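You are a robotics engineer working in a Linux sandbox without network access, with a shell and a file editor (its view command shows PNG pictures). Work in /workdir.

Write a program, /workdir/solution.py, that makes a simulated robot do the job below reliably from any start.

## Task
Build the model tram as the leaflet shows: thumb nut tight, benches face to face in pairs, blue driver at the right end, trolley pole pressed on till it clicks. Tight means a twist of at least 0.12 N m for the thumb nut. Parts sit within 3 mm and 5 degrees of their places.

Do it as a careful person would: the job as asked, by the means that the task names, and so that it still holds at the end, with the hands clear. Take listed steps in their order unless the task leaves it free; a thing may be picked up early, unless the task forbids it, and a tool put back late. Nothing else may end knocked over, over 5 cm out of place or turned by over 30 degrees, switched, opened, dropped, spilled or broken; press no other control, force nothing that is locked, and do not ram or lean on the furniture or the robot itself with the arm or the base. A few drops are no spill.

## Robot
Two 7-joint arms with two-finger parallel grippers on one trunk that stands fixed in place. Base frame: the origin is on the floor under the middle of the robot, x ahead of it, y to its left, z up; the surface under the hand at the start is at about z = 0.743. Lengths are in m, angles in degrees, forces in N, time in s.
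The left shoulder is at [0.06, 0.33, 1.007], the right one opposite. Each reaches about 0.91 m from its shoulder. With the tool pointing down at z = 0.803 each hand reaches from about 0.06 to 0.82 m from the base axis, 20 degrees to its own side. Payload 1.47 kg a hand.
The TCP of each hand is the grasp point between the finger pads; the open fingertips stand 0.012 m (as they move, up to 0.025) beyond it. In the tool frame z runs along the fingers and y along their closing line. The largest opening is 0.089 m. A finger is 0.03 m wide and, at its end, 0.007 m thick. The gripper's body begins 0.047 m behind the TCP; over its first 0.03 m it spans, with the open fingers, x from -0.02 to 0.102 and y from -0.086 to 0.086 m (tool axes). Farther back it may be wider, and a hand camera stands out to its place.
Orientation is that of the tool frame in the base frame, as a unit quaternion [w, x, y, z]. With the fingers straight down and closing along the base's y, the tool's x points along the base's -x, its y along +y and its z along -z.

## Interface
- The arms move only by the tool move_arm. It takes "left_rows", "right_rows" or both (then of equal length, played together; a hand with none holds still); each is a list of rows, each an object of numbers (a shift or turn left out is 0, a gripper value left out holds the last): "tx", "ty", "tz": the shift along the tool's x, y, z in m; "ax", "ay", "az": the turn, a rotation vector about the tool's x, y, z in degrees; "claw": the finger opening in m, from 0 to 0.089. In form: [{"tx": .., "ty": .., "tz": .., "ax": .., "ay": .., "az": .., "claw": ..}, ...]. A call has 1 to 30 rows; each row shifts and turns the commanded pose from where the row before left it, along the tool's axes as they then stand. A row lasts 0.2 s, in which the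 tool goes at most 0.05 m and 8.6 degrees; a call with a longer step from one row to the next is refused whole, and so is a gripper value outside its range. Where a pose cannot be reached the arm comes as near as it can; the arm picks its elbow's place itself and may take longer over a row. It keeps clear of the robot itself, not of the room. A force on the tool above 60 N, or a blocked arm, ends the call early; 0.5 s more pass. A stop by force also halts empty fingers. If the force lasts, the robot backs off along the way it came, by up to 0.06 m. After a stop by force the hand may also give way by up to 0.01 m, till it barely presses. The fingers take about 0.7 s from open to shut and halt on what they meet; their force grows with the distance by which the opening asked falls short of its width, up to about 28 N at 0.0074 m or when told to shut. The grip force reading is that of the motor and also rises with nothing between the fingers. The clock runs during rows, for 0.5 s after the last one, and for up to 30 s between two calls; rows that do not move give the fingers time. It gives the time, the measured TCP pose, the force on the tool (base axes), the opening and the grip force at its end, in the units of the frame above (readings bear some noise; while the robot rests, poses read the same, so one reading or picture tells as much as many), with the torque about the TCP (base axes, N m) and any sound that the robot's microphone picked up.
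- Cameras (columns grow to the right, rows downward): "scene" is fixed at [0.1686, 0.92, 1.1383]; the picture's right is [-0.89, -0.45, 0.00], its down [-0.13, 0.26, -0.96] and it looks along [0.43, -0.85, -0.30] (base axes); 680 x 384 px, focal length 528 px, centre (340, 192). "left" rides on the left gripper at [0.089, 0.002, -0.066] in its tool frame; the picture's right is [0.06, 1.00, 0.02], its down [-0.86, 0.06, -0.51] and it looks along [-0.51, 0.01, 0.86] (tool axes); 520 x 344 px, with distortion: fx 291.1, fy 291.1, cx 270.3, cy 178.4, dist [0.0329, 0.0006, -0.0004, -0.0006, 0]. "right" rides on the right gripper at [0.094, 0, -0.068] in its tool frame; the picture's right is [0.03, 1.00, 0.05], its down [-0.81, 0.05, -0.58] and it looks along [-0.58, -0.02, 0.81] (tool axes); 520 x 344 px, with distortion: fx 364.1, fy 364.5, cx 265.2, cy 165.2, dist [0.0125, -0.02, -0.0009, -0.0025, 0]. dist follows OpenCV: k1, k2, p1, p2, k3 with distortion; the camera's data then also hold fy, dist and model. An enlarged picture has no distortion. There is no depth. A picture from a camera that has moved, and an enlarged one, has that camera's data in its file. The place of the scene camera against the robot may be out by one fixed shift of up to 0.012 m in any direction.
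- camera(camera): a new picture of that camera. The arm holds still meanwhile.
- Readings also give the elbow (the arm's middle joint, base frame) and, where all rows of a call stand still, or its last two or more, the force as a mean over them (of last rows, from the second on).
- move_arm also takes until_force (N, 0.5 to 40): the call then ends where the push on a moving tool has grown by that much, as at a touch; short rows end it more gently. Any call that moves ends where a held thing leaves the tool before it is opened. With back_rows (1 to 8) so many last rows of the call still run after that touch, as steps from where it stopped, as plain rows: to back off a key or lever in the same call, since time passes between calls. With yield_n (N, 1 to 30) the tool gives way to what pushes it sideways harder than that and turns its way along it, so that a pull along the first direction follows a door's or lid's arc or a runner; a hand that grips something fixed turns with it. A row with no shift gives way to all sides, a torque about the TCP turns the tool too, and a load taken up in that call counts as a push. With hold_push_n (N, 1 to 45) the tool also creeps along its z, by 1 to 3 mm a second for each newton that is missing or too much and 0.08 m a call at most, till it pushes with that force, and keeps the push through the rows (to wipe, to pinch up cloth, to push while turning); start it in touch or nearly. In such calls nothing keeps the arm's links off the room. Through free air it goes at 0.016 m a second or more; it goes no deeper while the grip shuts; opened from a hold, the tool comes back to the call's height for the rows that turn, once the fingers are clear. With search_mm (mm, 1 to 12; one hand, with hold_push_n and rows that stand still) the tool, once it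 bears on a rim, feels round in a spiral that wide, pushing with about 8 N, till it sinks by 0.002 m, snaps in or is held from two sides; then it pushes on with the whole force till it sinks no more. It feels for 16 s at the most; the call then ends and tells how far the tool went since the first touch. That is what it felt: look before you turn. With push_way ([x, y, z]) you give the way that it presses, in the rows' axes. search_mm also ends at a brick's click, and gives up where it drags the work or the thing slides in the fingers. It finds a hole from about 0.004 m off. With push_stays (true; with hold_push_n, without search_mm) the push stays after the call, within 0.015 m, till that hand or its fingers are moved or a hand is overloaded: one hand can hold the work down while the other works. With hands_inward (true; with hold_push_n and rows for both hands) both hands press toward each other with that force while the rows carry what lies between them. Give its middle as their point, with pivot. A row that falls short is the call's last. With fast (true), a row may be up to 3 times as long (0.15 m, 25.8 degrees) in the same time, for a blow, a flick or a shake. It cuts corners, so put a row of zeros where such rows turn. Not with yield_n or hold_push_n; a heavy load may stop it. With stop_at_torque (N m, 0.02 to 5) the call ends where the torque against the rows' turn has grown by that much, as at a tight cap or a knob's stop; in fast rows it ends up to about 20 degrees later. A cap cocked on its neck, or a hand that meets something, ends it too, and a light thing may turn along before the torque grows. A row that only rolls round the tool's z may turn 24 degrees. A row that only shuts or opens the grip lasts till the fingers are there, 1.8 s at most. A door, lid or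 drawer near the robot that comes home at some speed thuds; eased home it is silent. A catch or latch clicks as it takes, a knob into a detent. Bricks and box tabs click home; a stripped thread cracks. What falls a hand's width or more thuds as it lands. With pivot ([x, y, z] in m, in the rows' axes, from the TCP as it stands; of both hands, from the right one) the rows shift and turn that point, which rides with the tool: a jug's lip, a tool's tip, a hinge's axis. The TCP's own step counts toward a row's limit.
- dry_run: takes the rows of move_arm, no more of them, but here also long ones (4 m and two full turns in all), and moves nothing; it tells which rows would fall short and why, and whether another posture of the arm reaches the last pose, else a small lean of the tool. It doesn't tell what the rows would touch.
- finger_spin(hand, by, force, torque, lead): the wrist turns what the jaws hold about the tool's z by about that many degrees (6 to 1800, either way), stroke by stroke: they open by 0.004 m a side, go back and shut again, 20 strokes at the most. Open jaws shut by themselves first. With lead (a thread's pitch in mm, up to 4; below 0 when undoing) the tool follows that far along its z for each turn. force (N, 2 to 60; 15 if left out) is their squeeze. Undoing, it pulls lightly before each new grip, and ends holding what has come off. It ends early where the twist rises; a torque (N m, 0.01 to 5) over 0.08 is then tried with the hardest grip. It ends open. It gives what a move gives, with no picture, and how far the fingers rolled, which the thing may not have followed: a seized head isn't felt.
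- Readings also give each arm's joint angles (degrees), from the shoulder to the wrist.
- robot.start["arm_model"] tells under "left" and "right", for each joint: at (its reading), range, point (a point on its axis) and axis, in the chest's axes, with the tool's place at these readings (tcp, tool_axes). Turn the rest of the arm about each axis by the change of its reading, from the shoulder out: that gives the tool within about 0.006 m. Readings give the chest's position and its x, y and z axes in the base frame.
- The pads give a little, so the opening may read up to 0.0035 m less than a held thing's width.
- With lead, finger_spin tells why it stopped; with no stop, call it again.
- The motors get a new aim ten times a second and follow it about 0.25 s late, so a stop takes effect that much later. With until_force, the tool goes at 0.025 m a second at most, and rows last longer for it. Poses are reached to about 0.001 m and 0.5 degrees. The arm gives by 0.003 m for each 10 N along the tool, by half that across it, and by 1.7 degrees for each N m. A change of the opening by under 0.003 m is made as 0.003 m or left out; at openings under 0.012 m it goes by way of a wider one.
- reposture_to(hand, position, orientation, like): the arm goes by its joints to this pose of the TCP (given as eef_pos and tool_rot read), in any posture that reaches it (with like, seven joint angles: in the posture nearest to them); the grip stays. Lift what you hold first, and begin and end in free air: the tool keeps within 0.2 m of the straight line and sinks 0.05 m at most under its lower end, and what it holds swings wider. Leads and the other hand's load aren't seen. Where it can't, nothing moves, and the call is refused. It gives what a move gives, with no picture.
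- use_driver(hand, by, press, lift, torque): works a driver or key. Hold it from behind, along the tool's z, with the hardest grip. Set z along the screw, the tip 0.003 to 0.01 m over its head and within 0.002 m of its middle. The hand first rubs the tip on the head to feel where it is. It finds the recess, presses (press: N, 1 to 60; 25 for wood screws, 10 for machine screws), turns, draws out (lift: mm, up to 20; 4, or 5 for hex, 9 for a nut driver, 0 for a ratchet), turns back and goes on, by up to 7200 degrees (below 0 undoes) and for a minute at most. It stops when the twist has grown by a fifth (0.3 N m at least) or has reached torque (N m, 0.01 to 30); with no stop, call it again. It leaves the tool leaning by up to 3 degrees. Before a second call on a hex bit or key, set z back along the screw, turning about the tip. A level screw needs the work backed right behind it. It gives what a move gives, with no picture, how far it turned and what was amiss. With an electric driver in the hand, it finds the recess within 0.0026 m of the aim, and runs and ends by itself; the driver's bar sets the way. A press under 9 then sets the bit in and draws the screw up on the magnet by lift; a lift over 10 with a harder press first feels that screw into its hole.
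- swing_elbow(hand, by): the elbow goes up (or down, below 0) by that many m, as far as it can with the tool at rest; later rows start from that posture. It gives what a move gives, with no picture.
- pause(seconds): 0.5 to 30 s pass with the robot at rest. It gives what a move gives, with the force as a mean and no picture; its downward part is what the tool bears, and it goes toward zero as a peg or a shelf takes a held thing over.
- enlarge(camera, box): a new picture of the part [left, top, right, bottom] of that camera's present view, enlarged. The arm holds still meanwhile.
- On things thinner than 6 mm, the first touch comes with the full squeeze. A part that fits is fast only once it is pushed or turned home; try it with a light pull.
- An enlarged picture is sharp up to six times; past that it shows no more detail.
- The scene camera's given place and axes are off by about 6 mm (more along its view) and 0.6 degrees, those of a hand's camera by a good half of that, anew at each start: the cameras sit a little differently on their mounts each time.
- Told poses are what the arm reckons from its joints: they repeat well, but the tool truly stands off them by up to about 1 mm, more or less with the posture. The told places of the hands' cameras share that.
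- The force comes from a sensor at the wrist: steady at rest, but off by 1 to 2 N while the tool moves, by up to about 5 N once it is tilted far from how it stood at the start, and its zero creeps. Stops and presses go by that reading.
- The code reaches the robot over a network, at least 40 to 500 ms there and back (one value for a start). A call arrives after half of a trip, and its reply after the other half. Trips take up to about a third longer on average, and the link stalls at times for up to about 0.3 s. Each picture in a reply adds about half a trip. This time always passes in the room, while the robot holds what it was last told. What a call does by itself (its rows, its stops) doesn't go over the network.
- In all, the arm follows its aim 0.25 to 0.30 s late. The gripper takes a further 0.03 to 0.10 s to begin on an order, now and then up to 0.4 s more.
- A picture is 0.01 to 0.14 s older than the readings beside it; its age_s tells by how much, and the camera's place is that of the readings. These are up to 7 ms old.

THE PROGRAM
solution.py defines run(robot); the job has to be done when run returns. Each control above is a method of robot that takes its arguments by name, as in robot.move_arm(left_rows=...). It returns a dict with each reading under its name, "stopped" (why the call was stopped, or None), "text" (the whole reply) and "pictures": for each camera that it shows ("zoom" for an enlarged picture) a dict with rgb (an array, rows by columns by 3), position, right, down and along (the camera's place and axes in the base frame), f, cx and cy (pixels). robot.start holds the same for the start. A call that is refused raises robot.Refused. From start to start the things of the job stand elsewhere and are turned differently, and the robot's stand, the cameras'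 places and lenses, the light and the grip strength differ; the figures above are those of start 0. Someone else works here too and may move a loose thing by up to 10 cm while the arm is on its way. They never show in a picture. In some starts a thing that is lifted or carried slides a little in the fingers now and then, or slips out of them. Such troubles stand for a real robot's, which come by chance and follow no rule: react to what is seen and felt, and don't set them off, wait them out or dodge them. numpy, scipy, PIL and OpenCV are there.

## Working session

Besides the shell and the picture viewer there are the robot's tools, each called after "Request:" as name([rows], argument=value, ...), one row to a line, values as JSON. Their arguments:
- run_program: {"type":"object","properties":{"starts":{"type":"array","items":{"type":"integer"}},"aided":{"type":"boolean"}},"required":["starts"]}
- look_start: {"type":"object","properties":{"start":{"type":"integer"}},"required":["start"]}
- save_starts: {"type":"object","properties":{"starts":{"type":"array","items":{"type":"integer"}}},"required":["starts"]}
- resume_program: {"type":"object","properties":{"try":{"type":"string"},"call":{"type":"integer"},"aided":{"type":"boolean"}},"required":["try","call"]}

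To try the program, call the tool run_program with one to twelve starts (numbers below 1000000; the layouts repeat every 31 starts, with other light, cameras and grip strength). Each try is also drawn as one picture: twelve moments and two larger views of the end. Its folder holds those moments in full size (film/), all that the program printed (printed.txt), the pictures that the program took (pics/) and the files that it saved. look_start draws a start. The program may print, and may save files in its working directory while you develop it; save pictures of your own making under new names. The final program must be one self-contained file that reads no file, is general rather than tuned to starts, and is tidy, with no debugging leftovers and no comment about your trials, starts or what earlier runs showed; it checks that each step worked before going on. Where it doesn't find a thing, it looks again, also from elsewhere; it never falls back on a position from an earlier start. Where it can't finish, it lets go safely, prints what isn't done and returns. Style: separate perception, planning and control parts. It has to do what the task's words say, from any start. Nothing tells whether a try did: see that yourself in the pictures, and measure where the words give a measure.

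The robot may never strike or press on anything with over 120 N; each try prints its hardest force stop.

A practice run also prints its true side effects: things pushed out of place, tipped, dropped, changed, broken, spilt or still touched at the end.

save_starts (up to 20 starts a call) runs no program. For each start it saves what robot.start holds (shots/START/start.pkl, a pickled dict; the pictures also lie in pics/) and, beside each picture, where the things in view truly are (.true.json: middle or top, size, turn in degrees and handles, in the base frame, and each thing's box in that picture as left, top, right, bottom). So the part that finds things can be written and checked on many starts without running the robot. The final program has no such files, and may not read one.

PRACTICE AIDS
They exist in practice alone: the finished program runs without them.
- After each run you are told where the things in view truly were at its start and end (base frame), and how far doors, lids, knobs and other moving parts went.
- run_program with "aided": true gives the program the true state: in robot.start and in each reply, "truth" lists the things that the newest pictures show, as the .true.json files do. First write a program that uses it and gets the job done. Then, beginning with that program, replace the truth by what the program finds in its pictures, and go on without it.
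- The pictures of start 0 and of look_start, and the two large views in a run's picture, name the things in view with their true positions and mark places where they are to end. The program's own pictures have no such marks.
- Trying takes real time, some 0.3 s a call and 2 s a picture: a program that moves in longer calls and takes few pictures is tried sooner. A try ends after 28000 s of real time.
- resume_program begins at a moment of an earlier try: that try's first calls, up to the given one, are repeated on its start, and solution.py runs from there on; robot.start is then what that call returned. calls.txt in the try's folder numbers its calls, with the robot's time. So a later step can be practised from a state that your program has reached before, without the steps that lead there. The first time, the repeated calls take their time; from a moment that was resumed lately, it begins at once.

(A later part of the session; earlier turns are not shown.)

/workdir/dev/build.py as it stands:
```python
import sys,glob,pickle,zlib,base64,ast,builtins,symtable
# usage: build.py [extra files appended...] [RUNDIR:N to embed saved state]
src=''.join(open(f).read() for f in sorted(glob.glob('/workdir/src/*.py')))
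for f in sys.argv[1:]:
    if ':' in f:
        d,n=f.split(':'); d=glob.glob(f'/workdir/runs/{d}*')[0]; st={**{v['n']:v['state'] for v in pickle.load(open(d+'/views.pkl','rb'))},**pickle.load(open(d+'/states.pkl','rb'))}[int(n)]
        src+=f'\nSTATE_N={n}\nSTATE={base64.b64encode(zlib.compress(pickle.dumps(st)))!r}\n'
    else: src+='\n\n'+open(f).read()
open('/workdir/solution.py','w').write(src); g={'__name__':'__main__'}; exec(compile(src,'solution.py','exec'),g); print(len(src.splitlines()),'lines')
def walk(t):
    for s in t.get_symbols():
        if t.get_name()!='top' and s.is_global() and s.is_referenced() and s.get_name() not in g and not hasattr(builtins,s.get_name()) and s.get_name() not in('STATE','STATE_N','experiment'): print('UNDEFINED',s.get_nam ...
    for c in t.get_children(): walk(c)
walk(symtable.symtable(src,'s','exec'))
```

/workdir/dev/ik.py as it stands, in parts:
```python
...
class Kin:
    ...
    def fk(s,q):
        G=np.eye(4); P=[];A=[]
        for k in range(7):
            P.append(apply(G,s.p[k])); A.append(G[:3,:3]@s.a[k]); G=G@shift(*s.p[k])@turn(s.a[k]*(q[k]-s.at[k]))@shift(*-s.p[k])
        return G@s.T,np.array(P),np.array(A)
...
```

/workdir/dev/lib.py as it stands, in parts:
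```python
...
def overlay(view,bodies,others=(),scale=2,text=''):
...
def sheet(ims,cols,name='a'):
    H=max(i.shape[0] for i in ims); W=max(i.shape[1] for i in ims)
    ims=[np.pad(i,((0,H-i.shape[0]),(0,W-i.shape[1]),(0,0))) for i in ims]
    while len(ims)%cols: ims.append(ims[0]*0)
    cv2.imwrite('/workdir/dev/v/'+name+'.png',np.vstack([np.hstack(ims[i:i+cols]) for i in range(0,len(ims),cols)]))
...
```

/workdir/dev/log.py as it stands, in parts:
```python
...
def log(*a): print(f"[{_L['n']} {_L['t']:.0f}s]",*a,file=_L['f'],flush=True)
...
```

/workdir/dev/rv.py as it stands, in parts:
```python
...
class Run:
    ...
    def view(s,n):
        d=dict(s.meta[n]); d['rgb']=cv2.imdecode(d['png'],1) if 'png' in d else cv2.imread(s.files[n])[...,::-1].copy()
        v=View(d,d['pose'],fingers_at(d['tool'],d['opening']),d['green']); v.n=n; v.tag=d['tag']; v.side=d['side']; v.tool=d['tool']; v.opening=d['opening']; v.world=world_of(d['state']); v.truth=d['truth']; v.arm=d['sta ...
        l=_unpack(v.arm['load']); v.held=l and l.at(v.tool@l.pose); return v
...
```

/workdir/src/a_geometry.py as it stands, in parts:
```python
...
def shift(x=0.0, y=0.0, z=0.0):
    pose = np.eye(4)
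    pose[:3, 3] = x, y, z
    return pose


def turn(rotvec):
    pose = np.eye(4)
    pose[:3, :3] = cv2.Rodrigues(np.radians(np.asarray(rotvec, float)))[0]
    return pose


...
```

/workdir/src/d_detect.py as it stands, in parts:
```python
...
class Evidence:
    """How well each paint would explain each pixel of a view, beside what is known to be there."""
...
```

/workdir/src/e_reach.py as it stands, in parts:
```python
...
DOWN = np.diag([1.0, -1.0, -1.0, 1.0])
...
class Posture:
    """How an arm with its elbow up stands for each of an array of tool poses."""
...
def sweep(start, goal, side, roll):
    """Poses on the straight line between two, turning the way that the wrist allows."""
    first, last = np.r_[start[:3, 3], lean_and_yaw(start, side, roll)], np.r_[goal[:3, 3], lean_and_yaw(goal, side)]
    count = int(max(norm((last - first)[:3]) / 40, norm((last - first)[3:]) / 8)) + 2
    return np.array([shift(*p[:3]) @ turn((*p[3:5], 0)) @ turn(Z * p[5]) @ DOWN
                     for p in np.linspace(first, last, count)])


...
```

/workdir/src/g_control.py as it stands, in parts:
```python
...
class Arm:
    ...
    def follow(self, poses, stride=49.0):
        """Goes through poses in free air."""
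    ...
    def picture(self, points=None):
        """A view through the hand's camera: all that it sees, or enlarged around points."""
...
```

```bash
cd /workdir && cat > dev/e3.py <<'E'
def experiment(job):
    r=job.rig.arms['right']; arm=job.rig.arms['left']; r.aim=r.pose
    for pos,lean in (((430,330,1050),60),((430,250,1100),85)):
        goal=shift(*pos)@turn(Z*-10)@turn(X*-lean)@turn(Z*90)@DOWN
        try:
            arm.follow(sweep(arm.aim,goal,'left',arm.roll))
        except Exception as e: print(e)
        arm.picture()
E
python3 dev/build.py dev/log.py dev/e3.py 036_start36:810
```

```text
2537 lines
```

Request:
resume_program(try="036_start36", call=814, aided=true)

```text
start 36: the program ran to its end; ended at 1436 s after 6 calls; force stops 0; side effects: none; picture: runs/038_start36/film.png
truly, at the start (base frame, m): cobbled plinth middle [0.622, 0.175, 0.766], turned 16.0 degrees; wheelset middle [0.563, -0.242, 0.745], turned -34.0 degrees; wheelset middle [0.368, 0.369, 0.745], turned 51.0 degrees; tram truck middle [0.614, 0.349, 0.747], turned 143.0 degrees; tram floor middle [0.435, 0.317, 0.738], turned -102.0 degrees; tram bench middle [0.505, 0.048, 0.748], turned 38.0 degrees; tram bench middle [0.469, -0.072, 0.748], turned -99.0 degrees; tram bench middle [0.406, -0.106, 0.748], turned 158.0 degrees; tram bench middle [0.8, -0.073, 0.748], turned -26.0 degrees; driver figure middle [0.486, -0.124, 0.753], turned 92.0 degrees; passenger figure middle [0.681, -0.251, 0.753], turned 93.0 degrees; tram side middle [0.556, 0.509, 0.766], turned -97.0 degrees; tram side middle [0.6, 0.504, 0.766], turned 83.0 degrees; tram cab middle [0.616, -0.031, 0.762], turned 88.0 degrees; tram cab middle [0.459, -0.264, 0.762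], turned 111.0 degrees; tram roof middle [0.583, 0.663, 0.749], turned 6.0 degrees
truly, at the end (base frame, m): cobbled plinth middle [0.636, 0.168, 0.766], turned 1.0 degrees; wheelset middle [0.668, 0.169, 0.762], turned 1.0 degrees; wheelset middle [0.604, 0.168, 0.762], turned 1.0 degrees; tram truck middle [0.636, 0.168, 0.771], turned -179.0 degrees; tram floor middle [0.636, 0.168, 0.782], turned -179.0 degrees; tram bench middle [0.582, 0.167, 0.795], turned 1.0 degrees; tram bench middle [0.612, 0.168, 0.795], turned -179.0 degrees; tram bench middle [0.689, 0.169, 0.795], turned -179.0 degrees; passenger figure middle [0.562, 0.167, 0.8], turned -101.0 degrees; tram side middle [0.636, 0.147, 0.809], turned 1.0 degrees; tram side middle [0.636, 0.189, 0.809], turned -179.0 degrees; tram cab middle [0.731, 0.169, 0.809], turned 1.0 degrees; tram cab middle [0.54, 0.167, 0.809], turned -179.0 degrees; tram roof middle [0.635, 0.168, 0.846], turned 1.0 degrees; destination box middle [0.541, 0.167, 0.847], turned -179.0 degrees; destination box middle [0.729, 0.169, 0.847], turned 1.0 degrees
```

```bash
cd /workdir/dev && RAW=1 python3 rv.py 038 800-900
```

```text
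(no output)
```

View /workdir/dev/v/a.png

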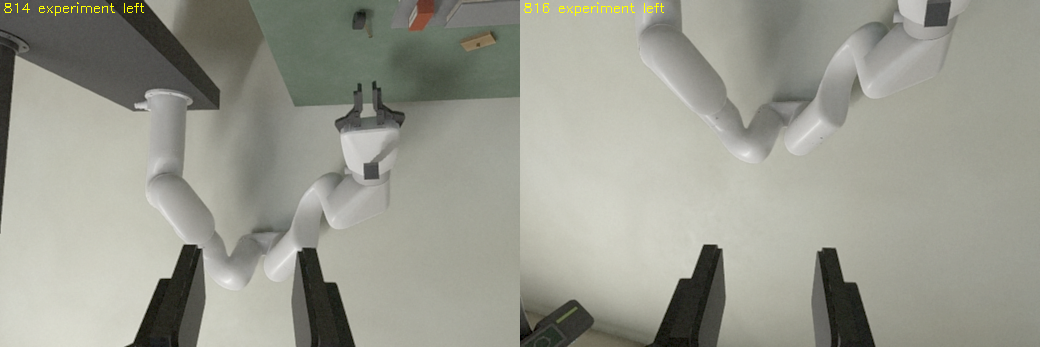

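```bash
cd /workdir/dev && cat t20.py t8.py ik.py; cat > /tmp/a.py <<'E'
import glob,re,numpy as np
seen={}
for f in sorted(glob.glob('/workdir/runs/*/log.txt')):
    s=int(re.search(r'start(\d+)',f)[1])%31
    for l in open(f):
        if 'TABLE' in l:
            v=[float(x) for x in re.findall(r'-?\d+\.?\d*',l.split('TABLE')[1])]
            a=np.radians(v[0]); seen[s]=(v[0],round(v[1]),round(v[2]+v[4]/np.cos(a)+(250-v[1])*np.tan(a)),round(v[2]+v[6]/np.cos(a)+(250-v[1])*np.tan(a)))
for s in sorted(seen): print(s,seen[s])
E
python3 /tmp/a.py
```

```text
# table outline replay
from rv import *
for name in sys.argv[1:]:
    R=Run(name); ns=[n for n,m in R.meta.items() if m['tag']=='get_bearings']; st=R.meta[max(R.meta)]['state']; T=Table(st['table'][0])
    for n in ns:
        v=R.view(n); v.pose=v.pose@st['arms'][v.side]['correction']; T.add(Evidence(v,[]))
    T.outline(); L=T.leaflet; old=world_of(st).table.leaflet; print(name,L and (L.middle,heading(L.pose[:,0]),np.ptp(L.shape.hull[:,1]).round()),old and np.ptp(old.shape.hull[:,1]).round())
    im=np.zeros((560,760,3),'u1')
    def px(p): return np.rint(np.c_[380-p[:,1]/2,660-p[:,0]/2]).astype(int)
    for k,c in (('border',(90,90,90)),('rim',(0,200,0))):
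        for x,y in px(T._points(k)): cv2.circle(im,(x,y),1,c,-1)
    if L: cv2.polylines(im,[cv2.convexHull(px(L.hull))],True,(0,0,255))
    globals().setdefault('ims',[]).append(im)
sheet([cv2.resize(i,None,fx=.5,fy=.5,interpolation=cv2.INTER_AREA) for i in ims],4)
from t5 import *
import os
def cached(s):
    p=f'/tmp/cal{s}.pkl'
    V=load_views(f'/workdir/runs/{RUNS[s]}_start{s}/views.pkl'); B=true_bodies(s)
    if not os.path.exists(p):
        V2,_,z=calibrated(s); pickle.dump(([v.pose for v in V2],z),open(p,'wb'))
    P,z=pickle.load(open(p,'rb'))
    for v,q in zip(V,P): v.pose=q
    for h in SIDES:
        g=[v for v in V if v.side==h][0].green
        for v in V:
            if v.side==h: v.green=g
    return V,B,z
if __name__=='__main__':
    ims=[]
    for s in map(int,sys.argv[1:]):
        V,B,z=cached(s)
        for v in V:
            if v.tag=='wide':
                ev=Evidence(v,[]); im=overlay(v,[],scale=1)
                for b in ev.blobs():
                    c,_=cv2.findContours(ev.mask(b).astype('u1'),cv2.RETR_LIST,cv2.CHAIN_APPROX_NONE); cv2.drawContours(im,c,-1,(255,0,255) if ev.wholeness(b)>.8 else (255,255,0),1)
                ims.append(im)
    sheet(ims,3)
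from lib import *
M=pickle.load(open('/workdir/shots/0/start.pkl','rb'))['arm_model']
class Kin:
    def __init__(s,side):
        m=M[side]; s.at=np.array(m['at']); s.p=np.array(m['point'])*1000+(0,0,1007); s.a=unit(np.array(m['axis'])); s.side=side
        s.T=shift(*np.array(m['tcp'])*1000+(0,0,1007)); s.T[:3,:3]=np.array(m['tool_axes']).T; s.range=np.array(m['range'])
    def fk(s,q):
        G=np.eye(4); P=[];A=[]
        for k in range(7):
            P.append(apply(G,s.p[k])); A.append(G[:3,:3]@s.a[k]); G=G@shift(*s.p[k])@turn(s.a[k]*(q[k]-s.at[k]))@shift(*-s.p[k])
        return G@s.T,np.array(P),np.array(A)
    def ik(s,q,goal,n=12):
        q=np.array(q,float)
        for _ in range(n):
            T,P,A=s.fk(q); e=gap(goal,T); e=np.r_[e[:3]/1000,np.radians(e[3:])]
            J=np.r_[np.cross(A,(T[:3,3]-P)/1000).T,A.T]
            q=np.clip(q+np.degrees(J.T@np.linalg.solve(J@J.T+1e-5*np.eye(6),e*min(1,0.05/max(norm(e),1e-9)))),*s.range.T)
        return q
    def swivel(s,q):
        T,P,A=s.fk(q); way=unit(P[4]-P[0]); el=P[3]-P[0]; h=unit(np.cross(Z,way)); return heading((el@np.cross(way,h),el@h))*SIDES[s.side]
if __name__=='__main__':
    K=Kin('right'); qs=[[-92,-6,125,91,-18,80,128],[-89,4,124,98,-22,78,107],[-90,21,126,107,-30,75,72],[-88,38,126,113,-38,76,36],[-87,56,127,117,-45,80,-1],[-87,72,129,119,-50,85,-40]]
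    for q in (qs[0],[-76,-46,76,90,28,84,96],[28,-3,0,91,0,80,121]):
        print()
        for g in qs:
            T=K.fk(g)[0]; q=K.ik(q,T,60); print(q.round(),K.fk(q)[1][3].round(),round(K.swivel(q)),T[:3,3].round())
3 (7.0, 355, -566, 748)
4 (-4.0, 342, -613, 694)
5 (4.5, 354, -491, 820)
6 (-4.5, 385, -654, 650)
7 (4.5, 345, -671, 638)
8 (-4.5, 325, -688, 614)
9 (2.0, 399, -604, 697)
10 (3.0, 404, -524, 779)
11 (-5.0, 338, -963, 586)
12 (1.5, 426, -549, 755)
```

```bash
cd /workdir/dev && cat > /tmp/a.py <<'E'
from rv import *
R=Run('036_start11'); ns=[n for n,m in R.meta.items() if m['tag']=='get_bearings']; ims=[]
for n in ns:
    v=R.view(n); ev=Evidence(v,[]); im=overlay(v,[],scale=1,text=str(n)); bare=cv2.morphologyEx(ev.table, cv2.MORPH_OPEN, np.ones((13, 13), np.uint8))
    c,_=cv2.findContours(bare,cv2.RETR_LIST,cv2.CHAIN_APPROX_NONE); cv2.drawContours(im,c,-1,(255,0,255),1); ims.append(im); print(v.green)
sheet(ims,3)
E
python3 - < /tmp/a.py
```

```text
[95.04 90.95 60.38]
[95.04 90.95 60.38]
[95.04 90.95 60.38]
[80.48 85.84 62.96]
[80.48 85.84 62.96]
[80.48 85.84 62.96]
```

View /workdir/dev/v/a.png

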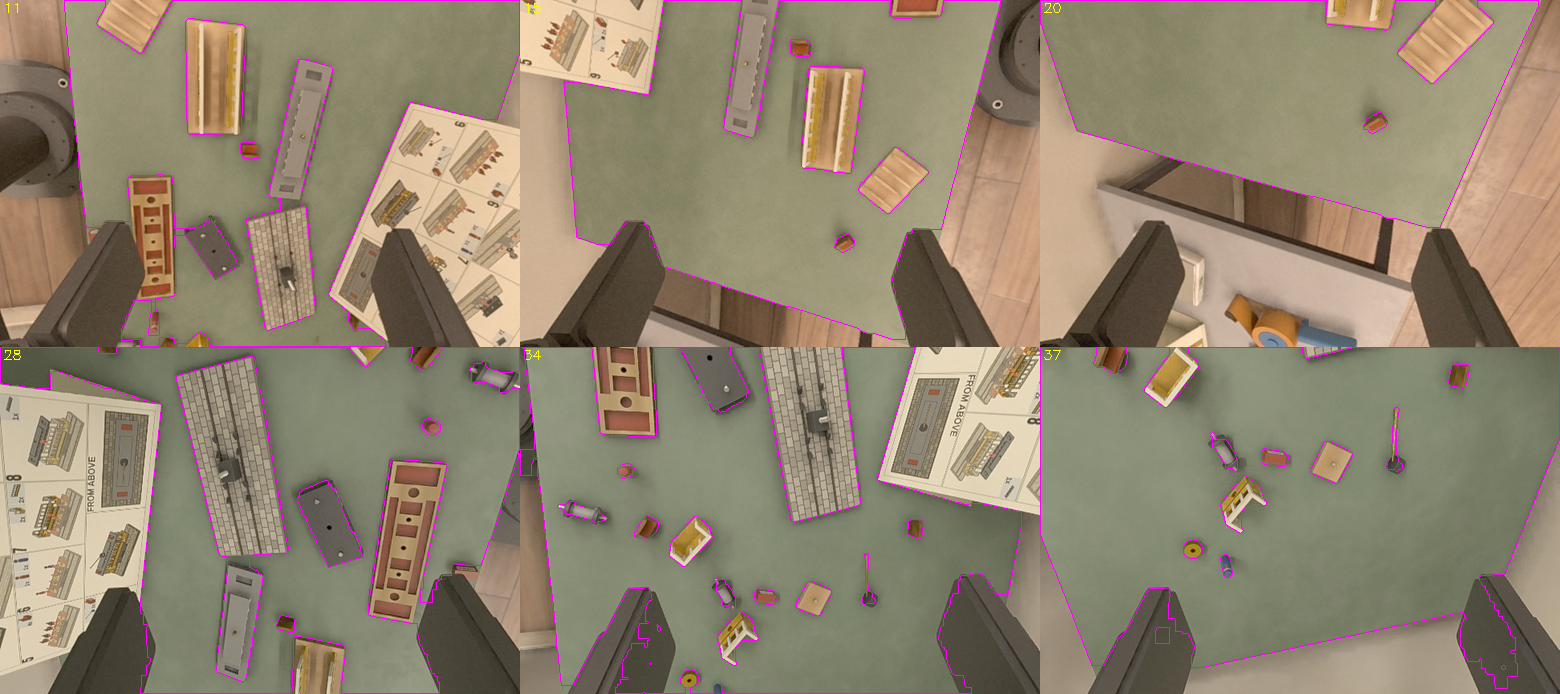

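```bash
cd /workdir/dev && sed -n '/\[526 /,/\[567 /p' ../runs/036_start12/log.txt | cut -c1-330 | head -40; sed -n '/\[699 /,/\[753 /p' ../runs/036_start12/log.txt | cut -c1-230 | head -40; cat > /tmp/a.py <<'E'
from rv import *
from ik import Kin
R=Run('036_start12')
for n in R.meta:
    if 526<n<552: m=R.meta[n]; print(n,m['tag'],m['tool'][:3,3],Posture(m['tool'],'right').stretch,Posture(shift(z=45)@m['tool'],'right').stretch)
K=Kin('right'); print(K.range, Kin('left').range)
for j4 in (0,5,10,15,20,25,30): T,P,A=K.fk([0,60,0,j4,0,90,0]); print(j4,Posture(T,'right').stretch)
E
python3 - < /tmp/a.py
```

```text
[526 883s]     fit _fit_or_forget bench q=0.80 n=837 [-0.61 -0.83 -2.12 -0.42  1.86  0.46]
[526 883s] PLAN bench 3 right bench [ 482. -242.  750.] cost 0.6 w24 lean 0 seat
[530 888s]     fit _fit_or_forget bench q=0.82 n=888 [-0.48 -0.75 -0.06 -0.   -0.   -0.07]
[534 896s]   grasp 24.0/24 [-0.37  0.    0.49  0.    0.29  0.  ] [ 0.5 -0.6  0.5]
[540 903s]     fit check_load bench q=0.72 n=868 [-0.24 -0.82  1.11  0.01  2.04 -0.  ]
[540 903s]     fit check_load bench q=0.81 n=862 [-1.64 -0.59  2.55 -0.04  3.76  0.13]
[540 903s]     fit line_up floor q=0.82 n=577 [ 1.42  0.84 -1.32  0.   -0.    0.14]
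[544 908s]     fit check_load bench q=0.83 n=1084 [-0.48  0.44 -0.85 -0.02  0.07  0.09]
[544 908s]     fit check_load bench q=0.86 n=1076 [ 0.2   0.39 -1.53  0.03 -0.14  0.16]
[544 908s]     fit line_up floor q=0.88 n=524 [ 0.15 -0.13 -0.04  0.   -0.    0.  ]
[546 913s]     felt True 4.25 above goal; xy [ 0.63 -1.04] F [ 0.7 -1.   0.5]
[547 918s]     slipped in: F [-1.  -3.7  2.2] at [0.   0.34 0.95]
[548 920s]     felt True 5.93 above goal; xy [-0.25  0.34] F [ 0.9 -0.9  0.8]
[548 920s]   HEIGHT bench 3 0.95 F [ 0.9 -0.9  0.8] T [ 0.06  0.1  -0.04] off [0.08 0.47 0.95]
[550 922s]    < move_arm right hand out of reach, approached as far as the arm can: row 3 (row 3: the arm is stretched; short by 0.012 m and 0.0 degrees)
[550 922s] SETBACK the right arm fell short 1
[553 924s] REFUSED reposture_to it found no way there; nothing moved
[567 952s] PLAN bench 3 right bench [ 649. -327.  742.] cost 11.0 w24 lean 3 [ 530. -166.  744.]
[699 1186s] PLAN bench 3 left bench [ 521. -199.  750.] cost 0.3 w24 lean 0 seat
[707 1200s]     fit _fit_or_forget bench q=0.83 n=854 [ 0.21 -1.58  0.4  -0.    0.   -0.27]
[711 1208s]   grasp 24.0/24 [ 0.48  0.    0.42  0.   -0.11  0.  ] [-1.1 -0.8  0.6]
[718 1219s]     fit check_load bench q=0.80 n=892 [-0.85 -0.29 -0.15 -0.12  2.54  0.33]
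[718 1219s]     fit check_load bench q=0.82 n=893 [-0.77 -0.27 -0.19 -0.14  3.6   0.48]
[718 1219s]     fit line_up floor q=0.77 n=656 [ 0.85 -0.65  0.99 -0.    0.    0.12]
[720 1224s] SETBACK the bench 3 met something above its place 1
[722 1227s]    < move_arm heard: thud | stopped in row 10 (left hand): the held thing left the tool; the commanded pose is now the measured one
[722 1227s] SETBACK the bench 3 met something above its place 2
[740 1257s]    reposture left [-55.  -0.  -0. 135.  -0.  69. -55.] from [  4. -32. -51. 135. -26.  69. -33.] to [-54. -21.  -1. 126.  -0.  75. -54.] miss [ 0.58 -0.19  0.06] []
[743 1264s]    reposture left [  0.  -0.   0. 135.   0.  67.  55.] from [-49. -40.  38. 135.  19.  67.  31.] to [  0. -29.   0. 124.  -9.  76.  54.] miss [0.15 0.21 0.11] []
[746 1266s]     note bench [680. 280. 744.] 19 [ 1.   -0.   -0.01]
[753 1279s]     fit _fit_or_forget bench q=0.78 n=1641 [-1.02  0.01  0.15  0.02 -1.13  0.  ]
530 locate [ 481.4 -242.1  813.7] 358.34787924279794 367.7860181622157
539 line_up [626.8  83.4 855.5] 633.7625422616169 642.1061551890326
540 line_up [626.8  83.4 855.5] 633.7625422616169 642.1061551890326
543 line_up [623.3  83.6 828.6] 587.5774098484782 593.3744194469513
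544 line_up [623.3  83.6 828.6] 587.5774098484782 593.3744194469513
[[-175.  175.]
 [-116.  118.]
 [-175.  175.]
 [  -3.  181.]
 [-175.  175.]
 [ -95.  178.]
 [-175.  175.]] [[-175.  175.]
 [-116.  118.]
 [-175.  175.]
 [  -3.  181.]
 [-175.  175.]
 [ -95.  178.]
 [-175.  175.]]
0 635.933086266301
5 640.9200410684315
10 644.6957054707644
15 647.2527394741612
20 648.5861741506308
25 648.6934189523638
30 647.5742655465892
```

```bash
cd /workdir/dev && cat > /tmp/a.py <<'E'
from rv import *
R=Run('036_start12')
print([(n,m['tag']) for n,m in R.meta.items() if 550<n<600])
for t in R.meta[567]['truth']: print(t) if not isinstance(t,str) else print(t,str(R.meta[567]['truth'][t])[:1500])
R=Run('036_start11')
print([(n,m['tag']) for n,m in R.meta.items() if 630<n<700])
print(str(R.meta[648]['truth'])[:2500])
E
python3 - < /tmp/a.py
```

```text
[(560, 'find_model'), (567, 'scan'), (571, 'locate'), (582, 'set_down'), (591, 'locate'), (599, 'set_down')]
{'name': 'cobbled plinth', 'centre': [0.62, 0.06, 0.769], 'size': [0.26, 0.11, 0.064], 'yaw': 76.0, 'tilt': 0, 'foot_top_z': [0.737, 0.801]}
{'name': 'wheelset', 'centre': [0.613, 0.028, 0.765], 'size': [0.022, 0.052, 0.022], 'yaw': -103.0, 'tilt': 7, 'foot_top_z': [0.752, 0.777]}
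{'name': 'wheelset', 'centre': [0.628, 0.091, 0.765], 'size': [0.022, 0.052, 0.022], 'yaw': -103.0, 'tilt': 7, 'foot_top_z': [0.752, 0.777]}
{'name': 'tram truck', 'centre': [0.621, 0.06, 0.774], 'size': [0.108, 0.05, 0.026], 'yaw': 76.0, 'tilt': 0, 'foot_top_z': [0.761, 0.787]}
{'name': 'tram floor', 'centre': [0.621, 0.06, 0.785], 'size': [0.22, 0.058, 0.008], 'yaw': -104.0, 'tilt': 0, 'foot_top_z': [0.781, 0.789]}
{'name': 'tram bench', 'centre': [0.626, 0.083, 0.798], 'size': [0.016, 0.024, 0.029], 'yaw': 77.0, 'tilt': 0, 'foot_top_z': [0.784, 0.813]}
{'name': 'tram bench', 'centre': [0.615, 0.036, 0.798], 'size': [0.016, 0.024, 0.029], 'yaw': -103.0, 'tilt': 0, 'foot_top_z': [0.784, 0.813]}
{'name': 'tram bench', 'centre': [0.649, -0.327, 0.745], 'size': [0.016, 0.024, 0.029], 'yaw': 25.0, 'tilt': 90, 'foot_top_z': [0.737, 0.753]}
{'name': 'tram bench', 'centre': [0.609, 0.007, 0.798], 'size': [0.016, 0.024, 0.029], 'yaw': 76.0, 'tilt': 0, 'foot_top_z': [0.784, 0.813]}
{'name': 'driver figure', 'centre': [0.565, -0.336, 0.757], 'size': [0.012, 0.012, 0.039], 'yaw': 21.0, 'tilt': 0, 'foot_top_z': [0.737, 0.776]}
{'name': 'passenger figure', 'centre': [0.538, -0.415, 0.757], 'size': [0.012, 0.012, 0.039], 'yaw': -22.0, 'tilt': 0, 'foot_top_z': [0.737, 0.776]}
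{'name': 'tram side', 'centre': [0.571, 0.433, 0.769], 'size': [0.132, 0.01, 0.056], 'yaw': -93.0, 'tilt': 0, 'foot_top_z': [0.741, 0.797]}
{'name': 'tram side', 'centre': [0.615, 0.431, 0.769], 'size': [0.132, 0.01, 0.056], 'yaw': 87.0, 'tilt': 0, 'foot_top_z': [0.741, 0.797]}
{'name': 'tram cab', 'centre': [0.512, -0.109, 0.765], 'size': [0.022, 0.048, 0.056], 'yaw': -85.0, 'tilt': 0, 'foot_top_z': [0.737, 0.793]}
{'name': 'tram cab', 'centre': [0.518, -0.307, 0.765], 'size': [0.022, 0.048, 0.056], 'yaw': 1.0, 'tilt': 0, 'foot_top_z': [0.737, 0.793]}
{'name': 'tram roof', 'centre': [0.798, 0.39, 0.752], 'size': [0.224, 0.056, 0.031], 'yaw': 2.0, 'tilt': 0, 'foot_top_z': [0.737, 0.768]}
[(634, 'find_model'), (642, 'scan'), (643, 'scan'), (648, '_read_mark'), (656, 'find_model'), (664, 'scan'), (668, '_read_mark'), (676, 'find_model'), (684, 'scan'), (685, 'scan'), (689, 'scan'), (690, 'scan'), (695, '_read_mark')]
[{'name': 'cobbled plinth', 'centre': [0.666, -0.146, 0.768], 'size': [0.26, 0.11, 0.064], 'yaw': 97.0, 'tilt': 0, 'foot_top_z': [0.736, 0.8]}, {'name': 'wheelset', 'centre': [0.671, -0.178, 0.764], 'size': [0.022, 0.052, 0.022], 'yaw': -83.0, 'tilt': 7, 'foot_top_z': [0.751, 0.776]}, {'name': 'wheelset', 'centre': [0.663, -0.114, 0.764], 'size': [0.022, 0.052, 0.022], 'yaw': -83.0, 'tilt': 7, 'foot_top_z': [0.751, 0.776]}, {'name': 'tram truck', 'centre': [0.666, -0.146, 0.773], 'size': [0.108, 0.05, 0.026], 'yaw': 97.0, 'tilt': 0, 'foot_top_z': [0.76, 0.786]}, {'name': 'tram floor', 'centre': [0.666, -0.146, 0.784], 'size': [0.22, 0.058, 0.008], 'yaw': -83.0, 'tilt': 0, 'foot_top_z': [0.78, 0.788]}, {'name': 'tram bench', 'centre': [0.673, -0.2, 0.797], 'size': [0.016, 0.024, 0.029], 'yaw': 97.0, 'tilt': 0, 'foot_top_z': [0.783, 0.812]}, {'name': 'tram bench',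 'centre': [0.659, -0.092, 0.797], 'size': [0.016, 0.024, 0.029], 'yaw': -83.0, 'tilt': 0, 'foot_top_z': [0.783, 0.812]}, {'name': 'tram bench', 'centre': [0.663, -0.123, 0.797], 'size': [0.016, 0.024, 0.029], 'yaw': 97.0, 'tilt': 0, 'foot_top_z': [0.783, 0.812]}, {'name': 'tram bench', 'centre': [0.669, -0.17, 0.797], 'size': [0.016, 0.024, 0.029], 'yaw': -83.0, 'tilt': 0, 'foot_top_z': [0.783, 0.812]}, {'name': 'driver figure', 'centre': [0.657, -0.073, 0.803], 'size': [0.012, 0.012, 0.039], 'yaw': 12.0, 'tilt': 0, 'foot_top_z': [0.783, 0.822]}, {'name': 'passenger figure', 'centre': [0.675, -0.219, 0.803], 'size': [0.012, 0.012, 0.039], 'yaw': -83.0, 'tilt': 0, 'foot_top_z': [0.783, 0.822]}, {'name': 'tram side', 'centre': [0.591, 0.071, 0.771], 'size': [0.132, 0.01, 0.056], 'yaw': -158.0, 'tilt': 7, 'foot_top_z': [0.736, 0.806]}, {'name': 'tram side', 'centre': [0.569, 0.203, 0.768], 'size': [0.132, 0.01, 0.056], 'yaw': 86.0, 'tilt': 0, 'foot_top_z': [0.74, 0.796]}, {'name': 'tram cab', 'centre': [0.532, -0.435, 0.764], 'size': [0.022, 0.048, 0.056], 'yaw': 134.0, 'tilt': 0, 'foot_top_z': [0.736, 0.792]}, {'name': 'tram cab', 'centre': [0.484, -0.287, 0.764], 'size': [0.022, 0.048, 0.056], 'yaw': -47.0, 'tilt': 0, 'foot_top_z': [0.736, 0.792]}, {'name': 'tram roof', 'centre': [0.679, 0.12, 0.751], 'size': [0.224, 0.056, 0.031], 'yaw': -102.0, 'tilt': 0, 'foot_top_z': [0.736, 0.767]}]
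```

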